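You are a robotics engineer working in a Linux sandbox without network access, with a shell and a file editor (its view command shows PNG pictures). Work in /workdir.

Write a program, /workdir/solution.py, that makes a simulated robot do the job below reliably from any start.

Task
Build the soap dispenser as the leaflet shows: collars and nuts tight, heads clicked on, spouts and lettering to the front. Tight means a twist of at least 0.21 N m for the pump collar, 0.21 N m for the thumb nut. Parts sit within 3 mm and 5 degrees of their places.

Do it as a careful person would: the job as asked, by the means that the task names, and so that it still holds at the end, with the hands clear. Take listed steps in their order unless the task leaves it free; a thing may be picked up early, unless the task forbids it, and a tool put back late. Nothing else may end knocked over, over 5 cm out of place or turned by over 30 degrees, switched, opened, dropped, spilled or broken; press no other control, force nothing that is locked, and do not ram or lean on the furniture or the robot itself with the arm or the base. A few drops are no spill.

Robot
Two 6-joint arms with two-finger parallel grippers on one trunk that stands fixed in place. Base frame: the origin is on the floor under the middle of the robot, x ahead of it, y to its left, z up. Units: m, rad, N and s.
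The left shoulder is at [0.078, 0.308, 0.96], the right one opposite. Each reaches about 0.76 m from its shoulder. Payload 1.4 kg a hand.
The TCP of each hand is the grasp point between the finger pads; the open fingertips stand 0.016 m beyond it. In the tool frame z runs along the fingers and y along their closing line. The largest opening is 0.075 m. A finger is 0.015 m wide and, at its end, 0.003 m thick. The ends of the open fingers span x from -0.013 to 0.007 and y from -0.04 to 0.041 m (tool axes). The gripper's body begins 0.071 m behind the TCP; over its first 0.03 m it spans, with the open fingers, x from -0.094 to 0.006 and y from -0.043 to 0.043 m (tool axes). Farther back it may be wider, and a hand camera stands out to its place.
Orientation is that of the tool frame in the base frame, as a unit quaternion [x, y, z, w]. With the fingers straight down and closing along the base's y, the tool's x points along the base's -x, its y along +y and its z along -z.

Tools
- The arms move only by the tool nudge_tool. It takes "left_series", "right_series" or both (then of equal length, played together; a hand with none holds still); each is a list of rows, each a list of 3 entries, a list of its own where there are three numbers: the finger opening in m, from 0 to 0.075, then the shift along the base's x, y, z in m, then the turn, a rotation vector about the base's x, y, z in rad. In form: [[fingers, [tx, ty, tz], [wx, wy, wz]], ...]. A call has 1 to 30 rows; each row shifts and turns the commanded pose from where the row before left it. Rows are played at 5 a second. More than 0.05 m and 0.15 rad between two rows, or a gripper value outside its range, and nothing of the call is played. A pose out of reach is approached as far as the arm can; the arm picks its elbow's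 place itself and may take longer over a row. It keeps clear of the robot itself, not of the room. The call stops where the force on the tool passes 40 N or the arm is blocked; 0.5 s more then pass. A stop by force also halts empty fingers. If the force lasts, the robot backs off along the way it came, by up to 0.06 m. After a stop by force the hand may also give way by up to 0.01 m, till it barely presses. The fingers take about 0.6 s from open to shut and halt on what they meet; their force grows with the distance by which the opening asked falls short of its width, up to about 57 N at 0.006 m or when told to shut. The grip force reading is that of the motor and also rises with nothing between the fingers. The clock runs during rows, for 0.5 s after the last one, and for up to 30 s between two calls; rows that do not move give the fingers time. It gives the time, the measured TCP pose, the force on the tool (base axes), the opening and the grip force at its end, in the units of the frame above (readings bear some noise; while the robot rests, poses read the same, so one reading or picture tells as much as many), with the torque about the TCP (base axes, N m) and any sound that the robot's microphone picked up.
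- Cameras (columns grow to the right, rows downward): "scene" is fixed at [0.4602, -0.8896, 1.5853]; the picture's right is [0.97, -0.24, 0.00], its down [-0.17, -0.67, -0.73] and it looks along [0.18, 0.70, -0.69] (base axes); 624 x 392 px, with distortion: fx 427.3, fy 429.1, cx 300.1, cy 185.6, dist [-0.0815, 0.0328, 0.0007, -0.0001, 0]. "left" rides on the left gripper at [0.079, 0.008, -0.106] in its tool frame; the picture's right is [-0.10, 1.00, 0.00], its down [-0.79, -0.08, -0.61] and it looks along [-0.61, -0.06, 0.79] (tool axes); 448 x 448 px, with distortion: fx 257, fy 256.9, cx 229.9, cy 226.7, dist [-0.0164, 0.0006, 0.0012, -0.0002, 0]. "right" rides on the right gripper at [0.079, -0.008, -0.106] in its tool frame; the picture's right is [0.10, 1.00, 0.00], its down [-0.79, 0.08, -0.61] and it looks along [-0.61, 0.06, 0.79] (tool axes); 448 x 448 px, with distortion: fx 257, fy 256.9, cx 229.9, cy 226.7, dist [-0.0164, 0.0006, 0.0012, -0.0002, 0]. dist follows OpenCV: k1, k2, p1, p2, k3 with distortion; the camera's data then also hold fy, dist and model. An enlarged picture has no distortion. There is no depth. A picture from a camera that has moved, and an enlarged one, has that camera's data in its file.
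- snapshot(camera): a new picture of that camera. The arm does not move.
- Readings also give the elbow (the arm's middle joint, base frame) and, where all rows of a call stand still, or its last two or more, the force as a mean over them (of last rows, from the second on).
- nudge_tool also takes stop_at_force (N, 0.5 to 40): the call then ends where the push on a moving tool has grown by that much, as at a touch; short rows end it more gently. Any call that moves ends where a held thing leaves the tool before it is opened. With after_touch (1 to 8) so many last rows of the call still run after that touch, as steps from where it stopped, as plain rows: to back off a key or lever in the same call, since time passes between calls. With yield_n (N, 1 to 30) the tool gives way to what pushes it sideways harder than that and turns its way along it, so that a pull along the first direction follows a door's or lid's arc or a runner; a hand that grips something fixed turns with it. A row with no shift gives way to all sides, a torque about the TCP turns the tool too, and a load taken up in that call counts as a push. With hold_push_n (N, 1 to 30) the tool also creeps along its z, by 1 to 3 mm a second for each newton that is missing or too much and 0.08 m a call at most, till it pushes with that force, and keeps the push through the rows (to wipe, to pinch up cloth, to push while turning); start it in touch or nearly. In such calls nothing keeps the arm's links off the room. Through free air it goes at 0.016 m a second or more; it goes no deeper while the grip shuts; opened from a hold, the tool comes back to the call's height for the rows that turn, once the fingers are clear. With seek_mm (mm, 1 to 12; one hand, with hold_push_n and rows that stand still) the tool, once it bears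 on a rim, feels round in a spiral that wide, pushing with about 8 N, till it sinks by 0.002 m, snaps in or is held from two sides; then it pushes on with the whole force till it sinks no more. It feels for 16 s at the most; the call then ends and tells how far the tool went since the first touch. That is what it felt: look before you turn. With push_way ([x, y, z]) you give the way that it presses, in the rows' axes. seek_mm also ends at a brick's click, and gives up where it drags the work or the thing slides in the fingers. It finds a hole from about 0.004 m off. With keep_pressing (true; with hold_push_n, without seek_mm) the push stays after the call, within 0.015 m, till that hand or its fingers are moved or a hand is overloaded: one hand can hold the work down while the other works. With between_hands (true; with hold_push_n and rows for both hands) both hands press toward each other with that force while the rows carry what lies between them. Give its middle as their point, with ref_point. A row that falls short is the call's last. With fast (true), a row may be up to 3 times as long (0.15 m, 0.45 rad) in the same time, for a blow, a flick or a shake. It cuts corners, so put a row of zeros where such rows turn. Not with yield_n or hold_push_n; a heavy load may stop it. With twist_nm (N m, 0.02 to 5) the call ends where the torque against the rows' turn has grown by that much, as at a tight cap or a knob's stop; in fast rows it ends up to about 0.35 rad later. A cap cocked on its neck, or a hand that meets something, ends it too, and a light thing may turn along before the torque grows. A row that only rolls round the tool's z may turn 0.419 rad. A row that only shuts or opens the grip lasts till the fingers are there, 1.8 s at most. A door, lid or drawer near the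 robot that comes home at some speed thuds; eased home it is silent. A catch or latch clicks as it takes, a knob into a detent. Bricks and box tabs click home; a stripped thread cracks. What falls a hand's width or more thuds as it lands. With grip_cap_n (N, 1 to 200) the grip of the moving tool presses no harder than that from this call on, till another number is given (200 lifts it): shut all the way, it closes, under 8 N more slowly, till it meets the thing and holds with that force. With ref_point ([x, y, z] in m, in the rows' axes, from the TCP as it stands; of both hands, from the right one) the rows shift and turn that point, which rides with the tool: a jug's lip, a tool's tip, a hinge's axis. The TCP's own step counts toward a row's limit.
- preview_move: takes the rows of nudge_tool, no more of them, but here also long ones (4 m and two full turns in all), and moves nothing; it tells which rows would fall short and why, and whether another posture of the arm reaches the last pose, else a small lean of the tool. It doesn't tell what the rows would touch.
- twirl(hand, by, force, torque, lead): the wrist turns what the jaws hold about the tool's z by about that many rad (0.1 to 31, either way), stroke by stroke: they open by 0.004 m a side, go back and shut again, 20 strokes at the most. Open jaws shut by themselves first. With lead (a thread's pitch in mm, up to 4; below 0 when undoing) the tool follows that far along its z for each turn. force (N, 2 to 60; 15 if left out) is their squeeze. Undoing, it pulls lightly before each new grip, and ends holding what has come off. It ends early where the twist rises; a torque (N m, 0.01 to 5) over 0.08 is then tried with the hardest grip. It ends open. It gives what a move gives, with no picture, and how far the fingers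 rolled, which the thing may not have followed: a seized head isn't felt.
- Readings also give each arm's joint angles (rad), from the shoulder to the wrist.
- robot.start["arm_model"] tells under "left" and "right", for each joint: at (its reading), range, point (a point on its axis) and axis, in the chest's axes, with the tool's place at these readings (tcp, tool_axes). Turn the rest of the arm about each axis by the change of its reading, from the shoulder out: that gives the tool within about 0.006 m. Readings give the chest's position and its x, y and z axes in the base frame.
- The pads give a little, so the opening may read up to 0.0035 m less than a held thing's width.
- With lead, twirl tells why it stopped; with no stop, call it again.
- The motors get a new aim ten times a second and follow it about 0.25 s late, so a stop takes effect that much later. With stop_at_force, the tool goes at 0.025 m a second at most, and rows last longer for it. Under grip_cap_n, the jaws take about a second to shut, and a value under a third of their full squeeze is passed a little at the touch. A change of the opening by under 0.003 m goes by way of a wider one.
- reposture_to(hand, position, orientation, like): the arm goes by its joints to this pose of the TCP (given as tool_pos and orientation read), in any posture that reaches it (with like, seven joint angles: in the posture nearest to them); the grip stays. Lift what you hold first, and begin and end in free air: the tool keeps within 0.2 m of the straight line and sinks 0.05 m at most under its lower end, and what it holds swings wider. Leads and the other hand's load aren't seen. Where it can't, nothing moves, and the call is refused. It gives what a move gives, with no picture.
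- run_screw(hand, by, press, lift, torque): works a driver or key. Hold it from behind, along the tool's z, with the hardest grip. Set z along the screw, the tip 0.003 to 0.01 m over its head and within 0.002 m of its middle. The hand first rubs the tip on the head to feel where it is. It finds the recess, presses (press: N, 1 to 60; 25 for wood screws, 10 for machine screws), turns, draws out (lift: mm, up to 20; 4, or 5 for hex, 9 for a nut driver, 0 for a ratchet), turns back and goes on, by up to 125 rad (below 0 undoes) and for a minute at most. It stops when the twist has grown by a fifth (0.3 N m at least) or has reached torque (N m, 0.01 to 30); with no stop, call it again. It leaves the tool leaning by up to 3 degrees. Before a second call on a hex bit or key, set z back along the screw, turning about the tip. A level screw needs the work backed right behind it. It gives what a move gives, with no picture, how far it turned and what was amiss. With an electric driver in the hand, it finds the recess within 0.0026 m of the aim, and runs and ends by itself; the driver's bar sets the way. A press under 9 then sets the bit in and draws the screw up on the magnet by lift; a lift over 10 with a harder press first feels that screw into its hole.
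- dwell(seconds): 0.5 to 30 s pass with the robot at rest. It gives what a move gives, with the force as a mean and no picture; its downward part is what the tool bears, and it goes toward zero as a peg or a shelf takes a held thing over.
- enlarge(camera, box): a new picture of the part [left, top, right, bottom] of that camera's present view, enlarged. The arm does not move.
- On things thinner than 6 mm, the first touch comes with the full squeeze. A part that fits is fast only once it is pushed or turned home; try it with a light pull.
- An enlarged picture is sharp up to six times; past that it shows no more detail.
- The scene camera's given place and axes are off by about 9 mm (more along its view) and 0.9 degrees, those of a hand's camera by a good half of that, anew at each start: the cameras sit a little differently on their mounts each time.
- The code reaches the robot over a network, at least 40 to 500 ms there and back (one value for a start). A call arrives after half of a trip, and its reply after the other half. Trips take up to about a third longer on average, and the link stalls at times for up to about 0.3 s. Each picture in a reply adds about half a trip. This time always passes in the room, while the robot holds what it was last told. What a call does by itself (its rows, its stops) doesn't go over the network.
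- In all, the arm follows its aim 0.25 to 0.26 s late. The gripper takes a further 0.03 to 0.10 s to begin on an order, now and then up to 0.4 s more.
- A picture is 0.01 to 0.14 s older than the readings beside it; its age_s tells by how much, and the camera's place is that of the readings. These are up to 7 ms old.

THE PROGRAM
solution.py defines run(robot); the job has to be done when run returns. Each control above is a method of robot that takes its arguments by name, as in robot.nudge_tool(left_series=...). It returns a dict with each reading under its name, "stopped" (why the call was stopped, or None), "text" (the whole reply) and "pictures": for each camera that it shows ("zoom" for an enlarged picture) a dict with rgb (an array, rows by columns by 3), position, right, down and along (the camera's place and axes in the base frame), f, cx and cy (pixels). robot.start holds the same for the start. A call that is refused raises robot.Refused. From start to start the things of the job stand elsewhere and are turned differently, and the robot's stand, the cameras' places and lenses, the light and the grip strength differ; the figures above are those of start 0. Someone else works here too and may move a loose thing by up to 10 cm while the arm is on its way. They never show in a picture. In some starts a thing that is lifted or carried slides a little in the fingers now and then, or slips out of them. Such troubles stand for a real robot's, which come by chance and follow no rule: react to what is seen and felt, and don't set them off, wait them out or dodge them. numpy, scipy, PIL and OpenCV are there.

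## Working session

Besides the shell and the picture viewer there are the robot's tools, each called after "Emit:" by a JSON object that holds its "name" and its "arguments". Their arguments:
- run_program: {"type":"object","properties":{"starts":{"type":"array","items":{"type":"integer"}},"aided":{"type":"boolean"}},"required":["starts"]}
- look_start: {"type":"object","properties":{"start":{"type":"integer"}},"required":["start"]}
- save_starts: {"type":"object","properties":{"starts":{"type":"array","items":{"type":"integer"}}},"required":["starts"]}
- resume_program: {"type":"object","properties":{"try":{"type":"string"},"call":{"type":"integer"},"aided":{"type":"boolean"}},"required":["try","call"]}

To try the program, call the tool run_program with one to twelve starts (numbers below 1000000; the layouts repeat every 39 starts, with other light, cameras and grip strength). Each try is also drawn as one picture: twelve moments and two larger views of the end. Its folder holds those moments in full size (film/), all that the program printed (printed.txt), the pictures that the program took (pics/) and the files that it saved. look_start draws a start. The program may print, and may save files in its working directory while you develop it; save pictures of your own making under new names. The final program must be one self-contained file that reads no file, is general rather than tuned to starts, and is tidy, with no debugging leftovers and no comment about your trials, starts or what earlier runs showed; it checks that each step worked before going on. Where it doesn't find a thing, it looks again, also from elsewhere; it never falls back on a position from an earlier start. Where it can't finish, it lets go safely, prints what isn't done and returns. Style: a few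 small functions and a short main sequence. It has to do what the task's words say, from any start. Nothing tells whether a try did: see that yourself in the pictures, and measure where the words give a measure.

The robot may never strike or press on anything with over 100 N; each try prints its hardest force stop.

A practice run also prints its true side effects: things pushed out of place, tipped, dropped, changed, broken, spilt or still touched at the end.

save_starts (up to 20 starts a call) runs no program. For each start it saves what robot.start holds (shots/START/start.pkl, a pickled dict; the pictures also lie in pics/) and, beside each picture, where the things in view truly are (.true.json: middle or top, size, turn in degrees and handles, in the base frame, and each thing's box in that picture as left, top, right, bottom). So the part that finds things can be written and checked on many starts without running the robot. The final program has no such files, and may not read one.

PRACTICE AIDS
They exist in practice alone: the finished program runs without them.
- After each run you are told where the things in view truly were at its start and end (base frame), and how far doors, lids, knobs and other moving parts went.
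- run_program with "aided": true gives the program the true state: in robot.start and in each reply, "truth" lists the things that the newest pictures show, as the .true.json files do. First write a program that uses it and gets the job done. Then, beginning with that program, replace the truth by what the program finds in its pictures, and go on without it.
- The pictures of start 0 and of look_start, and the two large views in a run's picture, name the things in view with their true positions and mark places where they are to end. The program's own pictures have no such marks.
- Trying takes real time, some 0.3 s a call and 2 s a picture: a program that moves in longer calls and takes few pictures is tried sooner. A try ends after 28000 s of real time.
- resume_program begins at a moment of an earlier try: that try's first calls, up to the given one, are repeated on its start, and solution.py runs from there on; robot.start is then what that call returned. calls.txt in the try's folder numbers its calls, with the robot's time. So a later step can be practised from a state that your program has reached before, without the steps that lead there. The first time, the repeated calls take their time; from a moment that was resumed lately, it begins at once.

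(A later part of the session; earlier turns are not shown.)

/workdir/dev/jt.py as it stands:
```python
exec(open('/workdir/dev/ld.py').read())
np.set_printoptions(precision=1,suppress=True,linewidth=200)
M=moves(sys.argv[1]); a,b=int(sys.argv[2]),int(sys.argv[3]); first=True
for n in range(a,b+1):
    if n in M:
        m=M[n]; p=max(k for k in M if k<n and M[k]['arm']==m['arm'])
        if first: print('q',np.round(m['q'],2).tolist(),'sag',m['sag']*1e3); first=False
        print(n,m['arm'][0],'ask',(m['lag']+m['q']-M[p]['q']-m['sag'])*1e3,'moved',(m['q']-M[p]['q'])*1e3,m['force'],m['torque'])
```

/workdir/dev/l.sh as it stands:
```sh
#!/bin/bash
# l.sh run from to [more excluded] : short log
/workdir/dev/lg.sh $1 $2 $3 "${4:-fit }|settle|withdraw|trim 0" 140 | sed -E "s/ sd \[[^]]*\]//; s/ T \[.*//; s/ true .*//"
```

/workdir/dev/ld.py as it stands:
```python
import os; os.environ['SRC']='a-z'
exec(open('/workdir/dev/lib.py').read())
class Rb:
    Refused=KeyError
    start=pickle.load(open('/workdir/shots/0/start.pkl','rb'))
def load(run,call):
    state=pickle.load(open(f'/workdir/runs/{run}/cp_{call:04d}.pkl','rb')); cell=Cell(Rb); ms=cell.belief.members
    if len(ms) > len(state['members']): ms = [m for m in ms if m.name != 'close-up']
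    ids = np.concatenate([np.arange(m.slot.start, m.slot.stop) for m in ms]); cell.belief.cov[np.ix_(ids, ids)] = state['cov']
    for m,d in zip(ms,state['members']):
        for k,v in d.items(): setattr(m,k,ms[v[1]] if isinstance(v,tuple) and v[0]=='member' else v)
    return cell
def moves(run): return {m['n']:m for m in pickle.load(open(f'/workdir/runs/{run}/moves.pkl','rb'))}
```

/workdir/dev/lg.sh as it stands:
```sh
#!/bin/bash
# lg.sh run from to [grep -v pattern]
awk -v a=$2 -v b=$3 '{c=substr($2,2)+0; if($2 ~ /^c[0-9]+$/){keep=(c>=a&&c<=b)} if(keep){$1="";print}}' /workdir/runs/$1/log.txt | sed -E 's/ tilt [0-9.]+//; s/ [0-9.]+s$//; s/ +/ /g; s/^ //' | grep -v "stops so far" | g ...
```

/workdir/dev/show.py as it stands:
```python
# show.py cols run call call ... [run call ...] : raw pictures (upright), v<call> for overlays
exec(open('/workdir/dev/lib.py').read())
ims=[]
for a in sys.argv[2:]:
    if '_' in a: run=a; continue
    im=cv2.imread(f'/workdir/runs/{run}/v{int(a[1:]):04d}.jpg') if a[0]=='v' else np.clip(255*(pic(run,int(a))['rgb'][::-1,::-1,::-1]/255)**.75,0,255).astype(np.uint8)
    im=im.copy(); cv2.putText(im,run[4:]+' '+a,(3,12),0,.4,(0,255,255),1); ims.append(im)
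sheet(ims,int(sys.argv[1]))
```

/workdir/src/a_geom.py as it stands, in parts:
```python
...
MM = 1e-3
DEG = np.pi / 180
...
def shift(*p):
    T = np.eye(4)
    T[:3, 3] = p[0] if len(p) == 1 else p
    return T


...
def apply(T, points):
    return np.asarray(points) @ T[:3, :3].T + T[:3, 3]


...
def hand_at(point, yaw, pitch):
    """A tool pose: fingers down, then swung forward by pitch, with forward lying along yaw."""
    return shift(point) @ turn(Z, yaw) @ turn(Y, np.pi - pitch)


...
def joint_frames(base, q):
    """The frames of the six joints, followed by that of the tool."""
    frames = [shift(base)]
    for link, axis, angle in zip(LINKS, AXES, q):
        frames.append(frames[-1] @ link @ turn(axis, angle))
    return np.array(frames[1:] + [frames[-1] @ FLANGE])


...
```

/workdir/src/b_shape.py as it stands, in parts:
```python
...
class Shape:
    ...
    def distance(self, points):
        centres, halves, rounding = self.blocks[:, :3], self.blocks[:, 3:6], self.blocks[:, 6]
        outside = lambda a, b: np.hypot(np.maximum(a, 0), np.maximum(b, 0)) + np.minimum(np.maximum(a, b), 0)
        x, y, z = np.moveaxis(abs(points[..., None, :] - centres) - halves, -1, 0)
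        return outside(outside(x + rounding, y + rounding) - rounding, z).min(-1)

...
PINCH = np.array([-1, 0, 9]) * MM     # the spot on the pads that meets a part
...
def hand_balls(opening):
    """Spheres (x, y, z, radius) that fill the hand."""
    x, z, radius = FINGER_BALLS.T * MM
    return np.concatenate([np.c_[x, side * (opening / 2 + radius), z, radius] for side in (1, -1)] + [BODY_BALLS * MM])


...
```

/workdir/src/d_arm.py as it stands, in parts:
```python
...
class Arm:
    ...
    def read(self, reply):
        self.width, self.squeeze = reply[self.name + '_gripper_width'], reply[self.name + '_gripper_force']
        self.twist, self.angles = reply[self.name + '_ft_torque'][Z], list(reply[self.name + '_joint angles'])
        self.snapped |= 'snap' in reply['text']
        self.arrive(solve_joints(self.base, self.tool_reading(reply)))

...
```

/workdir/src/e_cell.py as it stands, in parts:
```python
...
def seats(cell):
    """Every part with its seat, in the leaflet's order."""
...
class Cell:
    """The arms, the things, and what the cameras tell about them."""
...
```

View /workdir/dev/v.png

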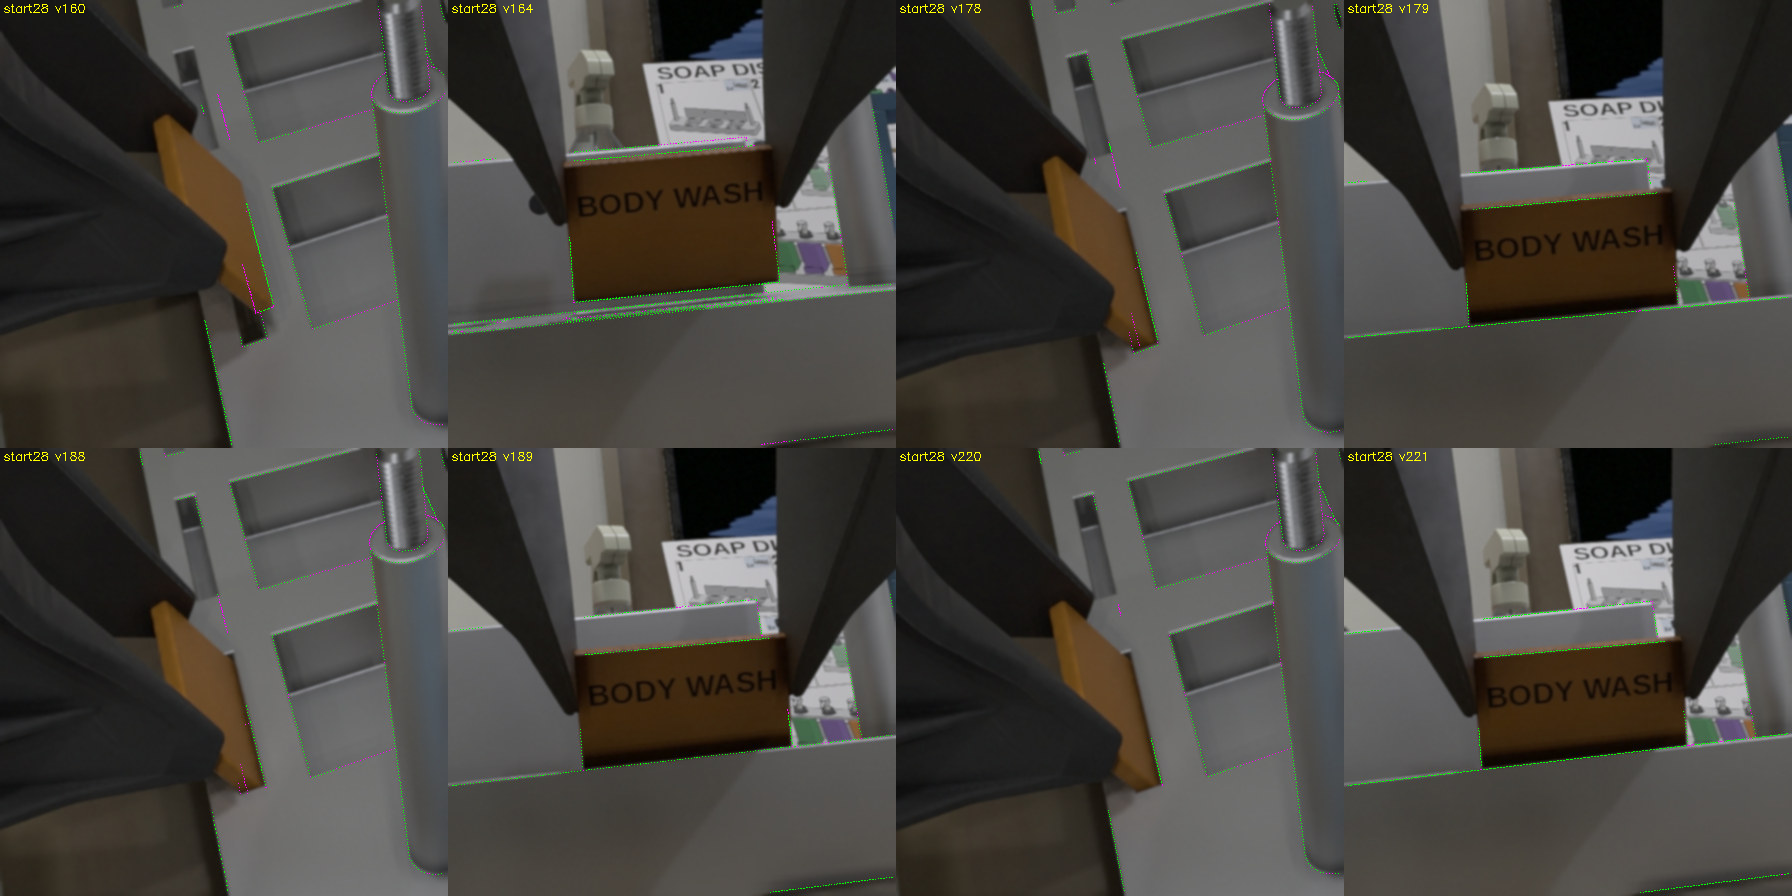

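```bash
cd /workdir; python3 dev/jt.py 037_start28 165 219 | cut -c1-140 | awk 'NR<=14 || (NR>=22 && NR<=36)'; dev/l.sh 037_start28 178 179 xxx | cut -c1-130
```

```text
q [-1.13, 0.92, -0.02, -1.75, 0.95, 0.58] sag [ 0.  -6.2 -3.2  0.4  1.3  0. ]
165 l ask [-0.3 35.7 -2.1  5.8  0.3  0.3] moved [ 1.3  4.7 -0.3 -1.1 -0.2 -1.6] [-1.5, 3.7, 3.2] [0.01, -0.02, 0.04]
166 l ask [ 0.  38.4 -0.2  0.2  0.   0. ] moved [ 0.4  3.6  1.6 -1.  -1.5  0.6] [-1.9, 2.9, 1.9] [0.09, -0.03, 0.03]
167 l ask [-0.1 38.2  0.3 -0.1  0.   0.1] moved [-0.3  3.3 -2.4  1.   1.6  0.6] [-1.2, 2.4, 2.3] [0.06, 0.04, 0.0]
168 l ask [-0.1 38.3  0.1  0.1  0.   0.1] moved [-0.5 -0.2  1.3 -2.3 -1.   0.3] [-1.6, 4.4, 3.6] [0.04, 0.04, -0.03]
169 l ask [ 0.1 42.5 -0.2  0.  -0.1 -0.1] moved [-1.6  2.4 -0.1 -3.1  2.2 -0.1] [-0.2, 3.0, 3.7] [0.05, 0.04, -0.05]
170 l ask [ 0.1 46.3  0.1 -0.1 -0.1 -0.1] moved [ 0.1  2.3 -2.2 -0.2 -0.1 -0.1] [-3.8, 5.2, 3.5] [0.02, 0.09, 0.01]
171 l ask [-0.1 53.3  3.7 12.3 -8.5  0.2] moved [ 0.4  3.3 -1.8 -0.3  3.1  5.8] [-2.4, 4.4, 6.1] [0.0, 0.05, 0.04]
172 l ask [  2.5  44.1 -22.1   0.4 -23.9  20.8] moved [ 1.9 -0.1  3.  -9.  -1.7  2.7] [-4.6, 8.2, 4.4] [-0.01, 0.0, 0.07]
173 l ask [ 0.  38.4  0.1 -0.1  0.  -0.1] moved [-1.4  1.1 -3.   6.   3.3  4.5] [-2.8, 3.9, 3.1] [0.03, 0.07, 0.06]
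174 l ask [-0.  42.5  0.  -0.   0.1  0. ] moved [-1.5  1.4 -3.2  5.   2.5  2. ] [-2.3, 2.1, 4.1] [0.05, 0.08, 0.08]
175 l ask [-0.1 46.6 -0.2  0.3  0.1  0.1] moved [ 0.   0.   4.  -9.2 -1.3 -4.8] [-3.0, 5.9, 5.4] [0.07, 0.11, 0.0]
176 l ask [ 0.  53.1  4.  12.2 -8.6  0.1] moved [ 0.3  2.  -1.3  1.3  3.6  3.7] [-2.5, 4.4, 5.8] [0.01, 0.1, 0.01]
177 l ask [  0.   59.6   8.2  24.  -17.2   0.1] moved [ 0.   1.2 -0.  -1.2  0.   0. ] [-2.8, 4.7, 7.0] [0.08, 0.03, -0.07]
187 l ask [  0.   73.3  15.8  47.2 -35.3   0.3] moved [-0.5  2.1 -2.4  2.5  1.7  0.9] [-3.1, 5.6, 10.0] [0.01, -0.05, -0.33]
190 l ask [ 17.2 -43.5  28.3  31.2 -50.6  25.9] moved [ 10.1 -17.5   8.9   5.3 -23.3  10.2] [3.5, -6.4, -2.9] [0.01, -0.06, -0.01]
191 l ask [ 0.1 38.4  0.3 -0.3 -0.  -0.1] moved [-0.8  2.4 -1.5  2.8 -0.   0.5] [-1.8, 0.0, 2.5] [0.12, 0.08, -0.07]
192 l ask [ 0.  38.6 -0.   0.   0.  -0.1] moved [-0.8  0.7 -1.2  1.2  0.6  1. ] [0.2, 2.1, 3.9] [0.07, 0.12, -0.06]
193 l ask [-0.  42.6 -0.1  0.1  0.1  0. ] moved [-0.2 -0.5  2.4 -3.5 -1.2 -0.1] [-2.1, 2.6, 4.0] [0.08, 0.1, -0.07]
194 l ask [-0.  46.7 -0.1  0.1  0.   0. ] moved [-1.4  1.3 -2.3  2.9  1.4 -0.6] [-2.8, 5.5, 5.0] [0.04, 0.09, -0.09]
195 l ask [-0.  53.3  3.9 12.  -8.7  0. ] moved [-0.6  0.4  0.1  0.2  0.5  0.8] [-1.5, 1.3, 5.5] [0.03, 0.08, -0.11]
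196 l ask [ -0.1  60.1   7.9  23.9 -17.3   0.1] moved [-0.4  1.9  0.5 -2.   0.3  0.4] [-1.8, 6.3, 6.6] [0.07, 0.02, -0.11]
197 l ask [ 0.1 53.2  4.2 11.8 -8.8 -0. ] moved [ 0.8  0.6 -2.8  4.3  1.7  2. ] [-2.6, 4.5, 5.3] [-0.03, 0.1, -0.11]
198 l ask [ -0.1  60.1   7.9  23.7 -17.4   0.1] moved [-0.7  0.9 -0.6  0.4  0.5  0.9] [-1.8, 6.3, 7.2] [0.1, 0.01, -0.15]
199 l ask [  0.   66.5  12.2  35.5 -26.2   0. ] moved [-1.2  0.9  2.5 -7.2  1.6 -4.4] [-3.0, 3.3, 7.8] [0.05, 0.03, -0.2]
200 l ask [  0.1  73.3  15.9  47.6 -35.    0.1] moved [-2.1  3.7 -6.2  6.3  2.9  2.8] [-2.1, 4.7, 10.3] [0.01, 0.0, -0.32]
201 l ask [ -0.1  82.1  21.3  63.1 -46.8   0.3] moved [-1.7  2.7 -2.7  2.3  1.6 -0.3] [-2.5, 5.0, 10.8] [0.0, 0.0, -0.38]
202 l ask [ -0.   75.5  17.2  51.1 -38.2   0.3] moved [ 1.7 -1.   3.6 -7.6 -1.1 -6.5] [-2.3, 4.3, 8.8] [0.01, 0.0, -0.25]
203 l ask [  0.   85.2  23.4  67.9 -50.7   0.2] moved [-0.4  3.3 -0.  -5.9  4.3 -6. ] [-3.9, 4.2, 10.9] [-0.04, 0.04, -0.23]
c178 fit r bracket OK sc 0.37 tint 1.00 n 497 sur 2.1 moved (0.07 -0.15 -0.32 | -0.06 -0.02 0.26) truth [-3.3 0.2 0.9]
c178 fit r orange plate OK sc 0.31 tint 1.00 n 104 sur 0.8 moved (0.79 -0.03 0.22 | -0.02 -0.82 -0.05) truth [ 2.3 0.8 -1.7]
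c179 fit l bracket OK sc 0.48 tint 1.00 n 427 sur 10.9 moved (-0.62 0.90 -1.29 | 0.24 0.27 0.02) truth [-3.6 0.1 0.8]
c179 fit l orange plate OK sc 0.61 tint 0.93 n 134 sur 12.3 moved (-0.48 -0.00 -1.28 | 0.05 0.18 -0.01) truth [ 2.1 0.1 -0.4]
c179 SEAT orange plate True (1.0 -0.3 6.0 | -0.3 -1.6 0.2)
```

```bash
cd /workdir; for r in 20 22 23 25 26 27; do f=runs/037_start$r/log.txt; n=$(grep -n "CHECKPOINT orange plate" $f | cut -d: -f1); head -$n $f | grep "plan orange plate" | tail -1 | cut -c26-90;  head -$n $f | tail -5 | grep -E "bracket|plate" | sed -E 's/.*(fit . [a-z]+).*(truth[^]]*\]).*/\1 \2/; s/.*SEAT.*True (\([^)]*\)).*true/\1/; /CHECK/d' | tr '\n' ' '; echo; done; grep -c "sticks" runs/03[0-7]_*/log.txt | grep -v ":0"; cat > dev/ph.py <<'E'
import glob,re,collections
C=collections.Counter()
for d in sorted(glob.glob('/workdir/runs/03[57]_*')):
    L=open(d+'/log.txt').read().split('\n'); on=False
    for l in L:
        if l.endswith('push_home ') or l.endswith('push_home'): on=True; hs=[]
        elif on and 'SEAT' in l: hs.append(float(re.search(r'\(([^)]*)\)',l).group(1).split()[2])); name=re.search(r'SEAT (.*) (True|False)',l).group(1)
        elif on and ('let_go' in l or 'TROUBLE' in l):
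            on=False; k=[w for w in name.split() if w in('plate','refill','insert','collar','bar','nut','head')][0]; C[k,len(hs)]+=1
            if len(hs)>1: print(d[-11:],name,hs)
print(sorted(C.items()))
E
python3 dev/ph.py
```

```text
late left w44 z24 yaw 1 pitch 38 slack 0.62 -> yaw -10 pitch 38 s
fit l bracket truth [-18.2  -5.5  -0.1] fit l orange truth [-19.8  -4.4   0. ] (-0.1 -0.3 -0.5 | 0.1 -0.5 -0.1) [385. -56. 780.] yaw -99 tilt 0 
late left w44 z24 yaw -2 pitch 38 slack 0.77 -> yaw -0 pitch 38 s
fit l bracket truth [ -6.8 -13.8   0.6] fit l orange truth [ -9.8 -12.4   0.6] (0.1 -0.4 -0.2 | 0.0 0.3 -0.3) [385. -31. 780.] yaw -88 tilt 6 
late left w4 z24 yaw -88 pitch 30 slack 0.39 -> yaw -96 pitch 30 
fit l bracket truth [6.5 2.6 1.1] fit l orange truth [6.7 2.6 1.7] (0.1 0.1 -0.1 | 0.2 0.3 0.5) [ 342. -187.  780.] yaw -96 tilt 0 
ate left w44 z24 yaw 1 pitch 15 slack 0.72 -> yaw -15 pitch 15 sl
fit l bracket truth [-6.5  3.3  0.5] fit l orange truth [-6.8  2.1  0.5] (-0.2 0.2 -0.5 | 0.1 -0.2 0.3) [ 330. -142.  780.] yaw -106 tilt 0 
late left w44 z24 yaw -1 pitch 38 slack 0.64 -> yaw 6 pitch 38 sl
fit l bracket truth [ 3.8 -3.4  0.8] fit l orange truth [ 3.2 -3.9  0.1] (-0.2 0.1 -0.9 | -0.1 -0.6 0.1) [ 369. -121.  780.] yaw -83 tilt 0 
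late left w44 z24 yaw -2 pitch 22 slack 0.72 -> yaw -5 pitch 22 s
fit l bracket truth [ 6.4 -0.5  1.1] fit l orange truth [ 5.3 -0.8  0.9] (-0.3 0.2 -0.7 | -0.1 -0.2 0.1) [ 347. -138.  780.] yaw -95 tilt 0 
runs/037_start28/log.txt:2
runs/037_start56/log.txt:2
runs/037_start57/log.txt:4
035_start41 collar 3 [11.8, 15.1, 16.3, 16.4, 9.2]
035_start52 collar 3 [12.1, 19.2, 14.9, 9.0]
035_start57 green plate [3.0, 1.6]
035_start57 collar 2 [11.8, 14.2, 11.9, 15.0, 13.7, 11.6, 14.7, 15.0, 9.0]
035_start57 lock bar [11.0, 11.0, -0.2]
035_start58 orange refill [3.8, 2.1, -0.1]
035_start90 collar 3 [12.1, 19.0, 16.4, 16.3, 16.2, 16.3, 9.5]
037_start22 orange plate [2.8, 0.7]
037_start28 orange plate [6.0, 5.1, 4.7, 4.5]
037_start56 collar 2 [12.1, 16.3, 16.1, 16.4, 9.3]
037_start56 lock bar [12.7, 12.9, 11.3, 10.9]
037_start57 green plate [2.2, 1.0]
037_start57 lock bar [12.8, 12.7, 11.1, 11.0]
037_start57 lock bar [16.4, 14.2, 15.3, 12.0]
[(('bar', 1), 16), (('bar', 3), 1), (('bar', 4), 3), (('collar', 1), 56), (('collar', 4), 1), (('collar', 5), 2), (('collar', 7), 1), (('collar', 9), 1), (('head', 1), 51), (('insert', 1), 63), (('nut', 1), 34), (('plate', 1), 63), (('plate', 2), 3), (('plate', 4), 1), (('refill', 1), 65), (('refill', 3), 1)]
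```

```bash
cd /workdir; cat > /tmp/t2.py <<'E'
exec(open('/workdir/dev/ld.py').read())
np.set_printoptions(precision=1,suppress=True,linewidth=200)
cell=Cell(Rb); br=cell.bracket; p=cell.plates[2]; seat=cell.seats[p]
for pitch in 30,36,38,40,42,46:
  for h in 0,6:
    T=seat.local@shift(0,0,h*MM)@hand_at([0,0,.024],0,pitch*DEG)@shift(-PINCH); b=hand_balls(.044); d=br.shape.distance(apply(T,b[:,:3]))-b[:,3]; k=np.argsort(d)[:3]
    print(pitch,h,[(round(d[i]*1e3,1),(b[i]*1e3).round().tolist()) for i in k if b[i,2]<-.02 or i==k[0]])
E
python3 /tmp/t2.py; ls runs/037_start28/ | grep -E "v0(14|22|23)"|tr '\n' ' '; python3 dev/show.py 3 037_start28 v145 v147 v148
```

```text
30 0 [(np.float64(3.7), [5.0, 24.0, 14.0, 2.0])]
30 6 [(np.float64(9.7), [5.0, 24.0, 14.0, 2.0]), (np.float64(12.2), [-65.0, -32.0, -54.0, 10.0])]
36 0 [(np.float64(3.5), [5.0, 24.0, 14.0, 2.0])]
36 6 [(np.float64(9.5), [5.0, 24.0, 14.0, 2.0]), (np.float64(15.1), [-82.0, -32.0, -60.0, 10.0])]
38 0 [(np.float64(3.5), [5.0, 24.0, 14.0, 2.0])]
38 6 [(np.float64(9.5), [5.0, 24.0, 14.0, 2.0])]
40 0 [(np.float64(3.4), [5.0, 24.0, 14.0, 2.0])]
40 6 [(np.float64(9.4), [5.0, 24.0, 14.0, 2.0])]
42 0 [(np.float64(3.4), [5.0, 24.0, 14.0, 2.0])]
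42 6 [(np.float64(9.4), [5.0, 24.0, 14.0, 2.0])]
46 0 [(np.float64(3.4), [5.0, 24.0, 14.0, 2.0])]
46 6 [(np.float64(9.4), [5.0, 24.0, 14.0, 2.0])]
v0141.jpg v0143.jpg v0145.jpg v0146.jpg v0148.jpg v0149.jpg v0220.jpg v0221.jpg v0230.jpg v0237.jpg [ WARN:0@0.204] global loadsave.cpp:275 findDecoder imread_('/workdir/runs/037_start28/v0147.jpg'): can't open/read file: check file path/integrity
Traceback (most recent call last):
  File "/workdir/dev/show.py", line 7, in <module>
    im=im.copy(); cv2.putText(im,run[4:]+' '+a,(3,12),0,.4,(0,255,255),1); ims.append(im)
       ^^^^^^^
AttributeError: 'NoneType' object has no attribute 'copy'
```

```bash
cd /workdir; python3 dev/show.py 3 037_start28 v145 v146 v230; cat > /tmp/t3.py <<'E'
exec(open('/workdir/dev/ld.py').read())
np.set_printoptions(precision=1,suppress=True,linewidth=200)
M=moves('037_start28'); base=np.array([.06,.3,.96])
for n in 163,171,177,187,203,219,222,223,224,225:
    if n in M: F=joint_frames(base,M[n]['q']); print(n,M[n]['arm'],M[n]['q']*1e3,apply(F[-1],PINCH)*1e3,M[n]['width'])
E
python3 /tmp/t3.py; dev/lg.sh 037_start28 221 227 "fit" 200
```

```text
163 left [-1133.1   911.1   -19.5 -1745.2   954.8   584.3] [ 411.3 -145.4  813.9] 0.0428
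171 left [-1133.3   930.5   -23.4 -1752.1   959.    589.8] [ 411.2 -144.5  806. ] 0.0428
177 left [-1134.1   936.2   -23.8 -1759.1   965.5   597.9] [ 411.4 -144.6  804.5] 0.0428
187 left [-1136.4   947.    -55.6 -1711.    969.2   607.5] [ 410.9 -145.9  803.4] 0.0428
203 left [-1134.1   946.9   -54.9 -1711.6   959.    608.2] [ 411.2 -146.5  802.5] 0.0428
219 left [-1135.3   950.6   -58.9 -1710.2   962.6   605.8] [ 411.1 -146.7  801.9] 0.0428
223 left [-1135.8   870.6   -76.  -1626.3   972.2   602.6] [ 412.8 -148.1  841.2] 0.0428
c221 SEAT orange plate True (0.7 -1.6 4.5 | 0.9 -1.8 0.7) sd [0.5 0.3 0.2] true [ 420. -143. 786.] yaw -92
c221 TROUBLE in push_home the orange plate sticks 5 mm above its seat
c221 FAILED orange plate : the orange plate sticks 5 mm above its seat
c221 recover
c221 withdraw left
c222 settle left reposture_to (0.96 -0.29 1.78 | -0.11 -0.51 0.24)
c224 settle left reposture_to (0.29 0.40 -0.50 | 0.09 -0.00 0.06)
c224 withdraw right
c225 settle right reposture_to (0.17 -0.28 -0.04 | -0.01 0.09 -0.16)
c226 grip 50.4 -> 50.3 0N
c227 settle right reposture_to (0.00 0.00 -0.10 | -0.00 -0.00 0.00)
c227 check_bracket
```

View /workdir/dev/v.png

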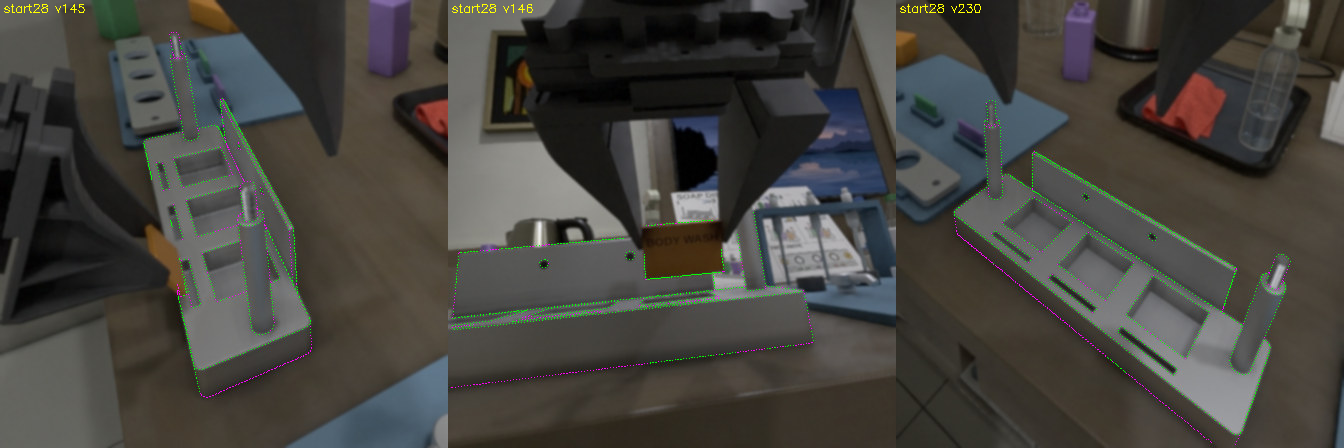

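```bash
cd /workdir; grep -E "(discover|fit) . orange plate" runs/037_start28/log.txt | head -7 | cut -c8-170; python3 dev/show.py 4 037_start28 $(ls runs/037_start28 | grep -E "v01(3[3-9]|4[01])" | sed 's/.jpg//; s/v0/v/'); python3 - <<'E'
import glob,re,collections
C=collections.Counter()
for d in sorted(glob.glob('/workdir/runs/03[0-7]_*/log.txt')):
    t=open(d).read()
    for c in 'orange','purple','green':
        m=re.findall(r'SEAT %s plate.*tilt (\d+)'%c,t)
        if m: C[int(m[-1])]+=1
print(sorted(C.items()))
E
```

```text
c60  discover l orange plate sc 0.48 tint 1.00 n 57 sur 0.1 (524.3 316.0 757.7 | 0.5 0.1 -2.3) truth [-4.7 -4.1 -0.4] tilt 0 0.1s
c135  fit l orange plate OK sc 0.60 tint 0.70 n 336 sur 3.0 moved (1.07 -0.87 0.03 | -0.47 -2.42 -0.58) truth [-4.2 -3.7 -0.1] tilt 0 0.2s
c137  fit l orange plate OK sc 0.58 tint 0.73 n 350 sur 12.2 moved (2.14 0.59 1.73 | -0.10 -2.18 -0.25) truth [-4.3 -3.2  0.2] tilt 0 0.2s
c141  fit l orange plate OK sc 0.57 tint 1.00 n 375 sur 10.1 moved (-3.71 0.02 -1.27 | -0.29 28.44 0.50) truth [-2.3 -3.3 -1.6] tilt 1 0.2s
c143  fit l orange plate OK sc 0.54 tint 0.94 n 379 sur 0.2 moved (0.20 -0.03 -0.02 | -0.08 0.19 0.03) truth [ 1.5 -2.1  4.3] tilt 25 0.2s
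c145  fit r orange plate OK sc 0.31 tint 1.00 n 42 sur 0.6 moved (-0.34 0.24 0.21 | -0.02 -0.36 0.16) truth [ 1.6 -2.9  5.5] tilt 25 0.2s
c146  fit l orange plate OK sc 0.50 tint 1.00 n 118 sur 2.3 moved (0.38 -0.06 -0.07 | -0.01 0.14 -0.01) truth [ 1.9 -0.2  1.3] tilt 25 0.1s
[(0, 61), (1, 1), (4, 1), (6, 3), (8, 1), (25, 1)]
```

View /workdir/dev/v.png

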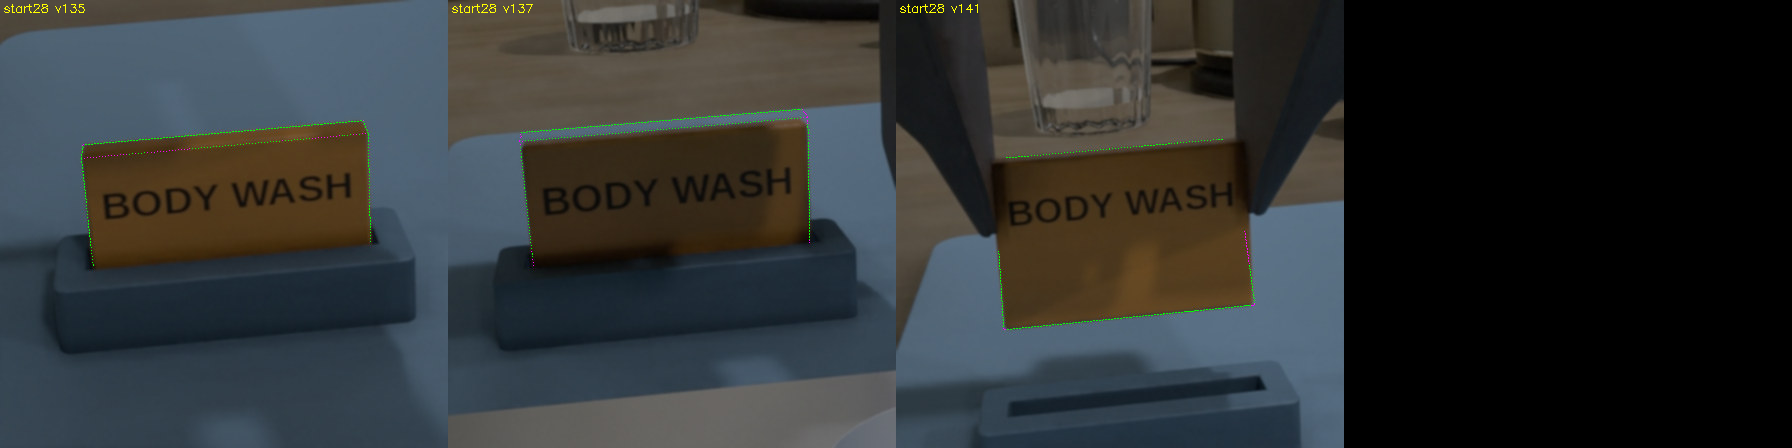

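```bash
cd /workdir; cat src/c_see.py; cat dev/lib.py | head -40
```

```text
# ---------------------------------------------------------------- fitting models to pictures

# hue and its tolerance in degrees, least and most saturation
COLOURS = {'green': (135, 35, .25, 1), 'purple': (268, 32, .2, 1), 'orange': (28, 13, .62, 1),
           'gold': (50, 20, .4, 1), 'blue': (208, 22, .22, 1), 'grey': (0, 180, 0, .24), 'black': (0, 180, 0, .5)}
GOOD_FIT, GOOD_FIND = .17, .2


def camera_pose(picture):
    T = shift(picture['position'])
    T[:3, :3] = Rotation.from_matrix(np.c_[picture['right'], picture['down'], picture['along']]).as_matrix()
    return T


class View:
    """An undistorted picture, its edges, and the screens (shape, pose, margin) that stand in the way."""

    def __init__(self, picture, balance=1):
        self.focus, self.centre = picture['f'], np.array([picture['cx'], picture['cy']])
        self.size, self.screens, self.masks = np.array(picture['rgb'].shape[1::-1]), [], {}
        self.smooth = cv2.GaussianBlur((picture['rgb'] * balance).astype(np.float32), (0, 0), 1)
        light = self.smooth.mean(2, keepdims=True)
        layers = np.concatenate([light, 1.5 * (self.smooth - light)], 2)
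        gx, gy = cv2.Sobel(layers, -1, 1, 0) / 8, cv2.Sobel(layers, -1, 0, 1) / 8
        xx, xy, yy = (gx * gx).sum(2), (gx * gy).sum(2), (gy * gy).sum(2)
        floor = 3 * np.sqrt(np.median(xx + yy)) + .024 * cv2.GaussianBlur(light, (0, 0), 4) + .05
        self.tensor = np.stack([xx, xy, yy, floor], 2).astype(np.float32)

    def pixels(self, points):
        return points[..., :2] / points[..., 2:] * self.focus + self.centre

    def rays(self, pixels):
        return np.c_[(pixels - self.centre) / self.focus, np.ones(len(pixels))]

    def mask(self, colour):
        if colour not in self.masks:
            hue, saturation, value = cv2.split(cv2.cvtColor(self.smooth / 255, cv2.COLOR_RGB2HSV))
            middle, tolerance, least, most = COLOURS[colour]
            lit = value < .5 * np.percentile(value, 75) if colour == 'black' else value > .06
            self.masks[colour] = (lit & (abs((hue - middle + 180) % 360 - 180) <= tolerance)
                                  & (saturation >= least) & (saturation <= most))
        return self.masks[colour]

    def inside(self, pixels):
        return ((pixels > 3) & (pixels < self.size - 4)).all(-1)

    def sample(self, layer, pixels):
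        u, v = np.moveaxis(np.clip(np.round(pixels), 0, self.size - 1).astype(int), -1, 0)
        return layer[v, u]

    def screened(self, points, own=None):
        """Which points, given in the camera's frame, lie behind a screen."""
        hidden = np.zeros(len(points), bool)
        for shape, pose, margin in self.screens:
            if shape is not own:
                hidden |= shape.hides(apply(inv(pose), points), inv(pose)[:3, 3], margin)
        return hidden

    def shadow(self, *screens):
        """The pixels that these screens cover."""
        layer = np.zeros(self.size[::-1], np.uint8)
        for shape, pose, _ in screens:
            for ids, _, _ in shape.solids:
                seen = apply(pose, shape.points[ids])
                if seen[:, Z].min() > .01:
                    cv2.fillConvexPoly(layer, cv2.convexHull(self.pixels(seen).astype(np.int32)), 1)
        return cv2.dilate(layer, np.ones((7, 7))) > 0

    def tint(self, shape, T):
        """The share of a shape's visible inside that has its colour."""
        core = apply(T, shape.core)
        core = core[self.inside(self.pixels(core)) & ~self.screened(core, shape)]
        return self.sample(self.mask(shape.colour), self.pixels(core)).mean() if shape.colour and len(core) else 1.

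    def blurred(self, sigma):
        other = copy.copy(self)
        other.tensor = cv2.GaussianBlur(self.tensor, (0, 0), sigma)
        return other

    def edges(self, pixels, normals):
        """The strength of an edge across these normals, raw and on a scale from 0 to 1."""
        xx, xy, yy, floor = np.moveaxis(
            cv2.remap(self.tensor, pixels.astype(np.float32), None, cv2.INTER_LINEAR), -1, 0)
        a, b = normals.astype(np.float32).T[..., None]
        across = np.maximum(xx * a * a + 2 * xy * a * b + yy * b * b, 0)
        strength = np.maximum(np.sqrt(across) - 1.5 * np.sqrt(np.maximum(xx + yy - across, 0)), 0)
        return strength, (strength / (strength + floor + 1e-3)) ** 2


class Outline:
    """Evenly spaced points on the edges of a shape that can be seen in a view."""

    def __init__(self, view, shape, T, step=4., screened=True):
        seen = apply(T, shape.points)
        flat = view.pixels(np.c_[seen[:, :2], np.maximum(seen[:, 2], .005)])
        pairs = [shape.creases]
        for ids, _, outlined in shape.solids:
            if outlined:
                hull = ids[cv2.convexHull(flat[ids].astype(np.float32), returnPoints=False)[:, 0]]
                pairs.append(np.c_[hull, np.roll(hull, -1)])
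        pairs = np.concatenate(pairs)
        pairs = pairs[(seen[pairs, 2] > .02).all(1)]
        lengths = np.linalg.norm(flat[pairs[:, 1]] - flat[pairs[:, 0]], axis=1).clip(0, 2000)
        marks = np.arange(step / 2, lengths.sum(), step)
        which = np.searchsorted(np.cumsum(lengths), marks)
        self.view, self.pairs = view, pairs[which]
        self.shares = 1 - (np.cumsum(lengths)[which] - marks) / lengths[which]
        self.bind(shape)
        if screened:
            self.keep(view.inside(view.pixels(apply(T, self.points))))
            self.keep(~view.screened(apply(T, self.points), shape))
        self.keep(~shape.hides(self.points, inv(T)[:3, 3], -.15 * MM))

    def thinned(self, count, weights=None):
        """Keeps so many points, the more densely the greater their weights."""
        total = np.cumsum(np.ones(len(self.points)) if weights is None else weights)
        self.keep(np.unique(np.searchsorted(total, (np.arange(count) + .5) / count * total[-1])) if len(total) else [])
        return self

    def leverage(self, T, cov):
        """Shares by which the points count if each direction of doubt is to count alike."""
        _, normals, motion = self.project(T)
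        slope = np.einsum('ni,nij->nj', normals, motion)
        shares = (slope @ np.linalg.inv(slope.T @ slope + len(slope) / 10 * np.linalg.inv(cov)) * slope).sum(1)
        shares = np.minimum(shares / shares.mean(), 6) + .3
        return shares / shares.sum()

    def bind(self, shape):
        start, end = shape.points[self.pairs.T]
        self.points, self.tangents = start + self.shares[:, None] * (end - start), unit(end - start)

    def keep(self, chosen):
        for name in 'pairs', 'shares', 'points', 'tangents':
            setattr(self, name, getattr(self, name)[chosen])

    def project(self, T):
        """Pixels and edge normals of the points, and how the pixels move with the pose."""
        seen = apply(T, self.points)
        slope = np.concatenate([np.tile(np.eye(2), (len(seen), 1, 1)), -seen[:, :2, None] / seen[:, 2:, None]], 2)
        slope = slope * (self.view.focus / seen[:, 2:, None]) @ T[:3, :3]
        along = unit(np.einsum('nij,nj->ni', slope, self.tangents))
        motion = np.concatenate([slope, np.cross(self.points[:, None], slope)], 2)
        return self.view.pixels(seen), along[:, ::-1] * [1, -1], motion

    def match(self, T, sigma):
        """For each point the offset of the best edge nearby, its worth, and the offset's slope in the pose."""
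        pixels, normals, motion = self.project(T)
        steps = np.arange(-np.ceil(3 * sigma) - 1, np.ceil(3 * sigma) + 2)
        strength, worth = self.view.edges(pixels[:, None] + steps[:, None] * normals[:, None], normals)
        a, b, c = strength[:, :-2], strength[:, 1:-1], strength[:, 2:]
        offsets = steps[1:-1] + np.clip((a - c) / np.minimum(a - 2 * b + c, -1e-6) / 2, -.5, .5)
        worth = np.where((b >= a) & (b > c), worth[:, 1:-1] * np.exp(-(offsets / sigma) ** 2 / 2), 0)
        best = np.arange(len(pixels)), worth.argmax(1)
        return offsets[best], worth[best], np.einsum('ni,nij->nj', normals, motion)


def ball_grid(radii, limit):
    """Integer points inside an ellipsoid, or None if there are too many."""
    grid = np.zeros((1, 0))
    for k, radius in enumerate(radii):
        ticks = np.arange(-int(radius), int(radius) + 1)
        grid = np.c_[np.repeat(grid, len(ticks), 0), np.tile(ticks, len(grid))]
        grid = grid[((grid / radii[:k + 1]) ** 2).sum(1) <= 1]
        if len(grid) > limit:
            return None
    return grid


def peaks(scores, places, apart, count):
    """Indices of the best scores whose places lie apart."""
    scores, found = scores.copy(), []
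    while len(found) < count and len(scores) and scores.max() > -1:
        found.append(scores.argmax())
        scores[np.linalg.norm(places - places[found[-1]], axis=1) < apart] = -1
    return found


def guesses(view, shape, T, cov, count):
    """Searches the doubt about a pose; gives the likeliest poses and the coarseness in pixels."""
    outline = Outline(view, shape, T)
    if len(outline.points) < 12:
        return [], 0
    pixels, normals, motion = outline.thinned(140, outline.leverage(T, cov)).project(T)
    root = np.linalg.cholesky(cov)
    _, sizes, ways = np.linalg.svd(np.einsum('ni,nij->nj', normals, motion) @ root / len(pixels) ** .5, False)
    step = 2.2
    while (grid := ball_grid(3.2 * sizes / step + 1e-6, 9000)) is None:
        step *= 1.2
    sigmas = grid * step / (sizes + 1e-6)
    moves = sigmas @ ways @ root.T
    spots = pixels[:, None] + (motion @ moves.T).transpose(0, 2, 1)
    scores = view.blurred(step / 2).edges(spots, normals)[1].mean(0) * np.exp(-(sigmas ** 2).sum(1) / 80)
    return [T @ exp6(moves[i]) for i in peaks(scores, grid, 2.3, count)], step


class Fit:
    """A pose refined on the edges in a view, from a guess and against an expectation."""

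    def __init__(self, view, shape, guess, expected, cov, sigma):
        self.pose, self.score, self.count, self.tint, self.surprise = guess, 0, 0, 0, 0
        prior = np.linalg.inv(cov)
        for stage in np.geomspace(max(sigma, 1.2), 1.2, 4):
            outline = Outline(view, shape, self.pose)
            if len(outline.points) < 12:
                return
            for last in 0, 0, 1:
                offsets, worth, slope = outline.match(self.pose, stage)
                self.weight, self.pull = (slope.T * worth / stage ** 2 @ term for term in (slope, offsets))
                off = log6(inv(expected) @ self.pose)
                if not last or stage > 1.3:
                    self.pose = self.pose @ exp6(np.linalg.solve(self.weight + prior, self.pull - prior @ off))
        self.score, self.count, self.surprise = worth @ outline.leverage(self.pose, cov), len(worth), off @ prior @ off
        self.tint = view.tint(shape, self.pose)
        self.temper(outline.points)

    def temper(self, points, flaw=.2 * MM):
        """Limits the trust in the fit by what a small flaw of the model would do to it."""
        middle, eye = points.mean(0), inv(self.pose)[:3, 3]
        ratio = flaw / np.linalg.norm(points.std(0))
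        floor = np.diag([flaw ** 2 / 2] * 3 + [ratio ** 2] * 3)
        floor[:3, :3] += np.outer(middle - eye, middle - eye) * ratio ** 2
        carry = adjoint(shift(middle))
        damp = np.linalg.inv(np.eye(6) + self.weight @ carry @ floor @ carry.T)
        self.weight, self.pull = damp @ self.weight, damp @ self.pull

    def merit(self):
        return self.score * (.4 + .6 * self.tint) * np.exp(-self.surprise / 120)


def best_fit(view, shape, expected, cov, count=3):
    cov = cov + np.diag(doubt(.2, .2, .1, .1) ** 2)
    poses, step = guesses(view, shape, expected, cov, count)
    return max((Fit(view, shape, pose, expected, cov, 1.2 * step) for pose in poses), key=Fit.merit, default=None)


def pinned(view, shape, T, cov, pixels):
    """The doubt about a pose that is left once its place in the picture is known to so many pixels."""
    motion = Outline(view, shape, T, screened=False).project(T)[2].mean(0) / pixels
    return np.linalg.inv(np.linalg.inv(cov + np.diag(doubt(.2, .2, .1, .1) ** 2)) + motion.T @ motion)


def halo(view, shape, T):
    """Points, in the shape's frame, that are seen just outside of it."""
    points = shape.points[cv2.convexHull(view.pixels(apply(T, shape.points)).astype(np.float32), returnPoints=False)[:, 0]]
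    points = np.r_[points, points[:1]]
    along = np.r_[0, np.cumsum(np.linalg.norm(np.diff(points, axis=0), axis=1))]
    ring = np.transpose([np.interp(np.linspace(0, along[-1], 32), along, axis) for axis in points.T])
    sight = unit(ring - inv(T)[:3, 3])
    outward = unit(np.cross(np.gradient(ring, axis=0), sight))
    outward *= np.sign((outward * (ring - ring.mean(0))).sum())
    return ring + outward * (.012 * along[-1] + 3 * T[Z, 3] / view.focus)


def coloured_share(view, colour, pixels):
    clear = view.inside(pixels) & ~view.sample(view.blind, pixels)
    return (view.sample(view.mask(colour), pixels) & clear).sum(-1) / (clear.sum(-1) + 1e-9), clear.mean(-1)


def sightings(view, shape, to_camera, poses, spacing):
    """Scores poses in the room, all turned alike, by colour and by edges blurred to the spacing in pixels."""
    seen = lambda points, places: view.pixels(apply(to_camera, points @ poses[0, :3, :3].T + places[:, None]))
    scores, places = np.zeros(len(poses)), poses[:, :3, 3]
    pixels = seen(shape.core, places)
    tint, in_view = coloured_share(view, shape.colour, pixels)
    tiles = np.where((tint > .55) & (in_view > .45), pixels.mean(1) // (32 * spacing) @ [1, 100], np.nan)
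    for tile in np.unique(tiles[tiles == tiles]):
        ids = np.flatnonzero(tiles == tile)
        ids = ids[np.argsort(-tint[ids])[:400]]
        T = to_camera @ poses[ids[0]]
        outline = Outline(view, shape, T, 2 * spacing, screened=False).thinned(90)
        if len(outline.points) > 5:
            pixels = seen(outline.points, places[ids])
            worth = view.edges(pixels.swapaxes(0, 1), outline.project(T)[1])[1].T
            clear = view.inside(pixels) & ~view.sample(view.blind, pixels)
            spill = coloured_share(view, shape.colour, seen(halo(view, shape, T), places[ids]))[0]
            scores[ids] = ((worth * clear).sum(1) / (.6 * clear.sum(1) + .4 * clear.shape[1])
                           * tint[ids] ** 2 * (1 - spill / 2) ** 3)
    return scores
import pickle,glob,time,sys,os
_src=os.environ.get('SRC','abc')
for _f in sorted(glob.glob('/workdir/src/[%s]_*.py'%_src)): exec(compile(open(_f).read(),_f,'exec'),globals())
np.set_printoptions(precision=2,suppress=True,linewidth=200)
def draw(view,items,scale=1,gain=1.3,flip=True):
    im=cv2.resize(np.clip(view.smooth[...,::-1]*float(gain),0,255).astype(np.uint8),None,fx=scale,fy=scale,interpolation=cv2.INTER_CUBIC)
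    for shape,T in items:
        o=Outline(view,shape,T,3 if scale==1 else 2)
        if len(o.points):
            for u,w in zip(o.project(T)[0],o.match(T,1.2)[1]):
                x,y=np.round((u+.5)*scale-.5).astype(int); im[y:y+scale,x:x+scale]=(0,255,0) if w>.15 else (255,0,255)
    return im[::-1,::-1].copy() if flip else im
def sheet(ims,cols,name='/workdir/dev/v.png'):
    ims=list(ims); h=max(i.shape[0] for i in ims); w=max(i.shape[1] for i in ims)
    ims=[cv2.copyMakeBorder(i,0,h-i.shape[0],0,w-i.shape[1],0) for i in ims]
    while len(ims)%cols: ims.append(ims[0]*0)
    cv2.imwrite(name,np.vstack([np.hstack(ims[k:k+cols]) for k in range(0,len(ims),cols)]))
def bundle(par,sd,make,obs,sigs=(4,3,2,2,1.5,1.2,1.2,1.2),quiet=False):
    """make(dims)->dict of shapes; par: dims (scalars) and poses (arrays); obs: (view, shape name, fn(par)->T, pose names, screens fn)"""
    par={k:np.array(v,float) for k,v in par.items()}; p0={k:v.copy() for k,v in par.items()}; idx={}; n=0
    for k in sd: idx[k]=n; n+=par[k].size
    W=np.concatenate([np.ones(par[k].size)/np.ravel(sd[k])**2 for k in sd]); flat=lambda p:np.concatenate([p[k].ravel() for k in sd])
    dims=[k for k in sd if par[k].ndim==0]
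    for sig in sigs:
        H=np.diag(W); g=-W*(flat(par)-flat(p0)); sc=[]; S=make(par); S2={k:make({**par,k:par[k]+.01}) for k in dims}
        for v,name,fn,names,scr in obs:
            T=fn(par); v.screens=scr(par,S) if scr else []; o=Outline(v,S[name],T,3)
            if len(o.points)<5: continue
            U,N,_=o.project(T); d,w,Jp=o.match(T,sig); sc.append(w.mean()); cols=[]; J=[]; P=o.points
            for nm in names:
                if nm in sd:
                    for i in range(par[nm].size):
                        q=dict(par); q[nm]=par[nm].copy(); q[nm].flat[i]+=1e-6; J.append(Jp@log6(inv(T)@fn(q))/1e-6); cols.append(idx[nm]+i)
            for k in dims:
                if abs(S2[k][name].points-S[name].points).max()>0:
                    o.bind(S2[k][name]); J.append(((v.pixels(apply(T,o.points))-U)*N).sum(1)/.01); cols.append(idx[k])
            J=np.array(J).T; w=w/sig**2/2; H[np.ix_(cols,cols)]+=J.T@(J*w[:,None]); g[cols]+=J.T@(w*d)
        x=np.linalg.solve(H,g)
        for k in sd: par[k]=par[k]+x[idx[k]:idx[k]+par[k].size].reshape(par[k].shape)
    e=np.sqrt(np.diag(np.linalg.inv(H)))
```

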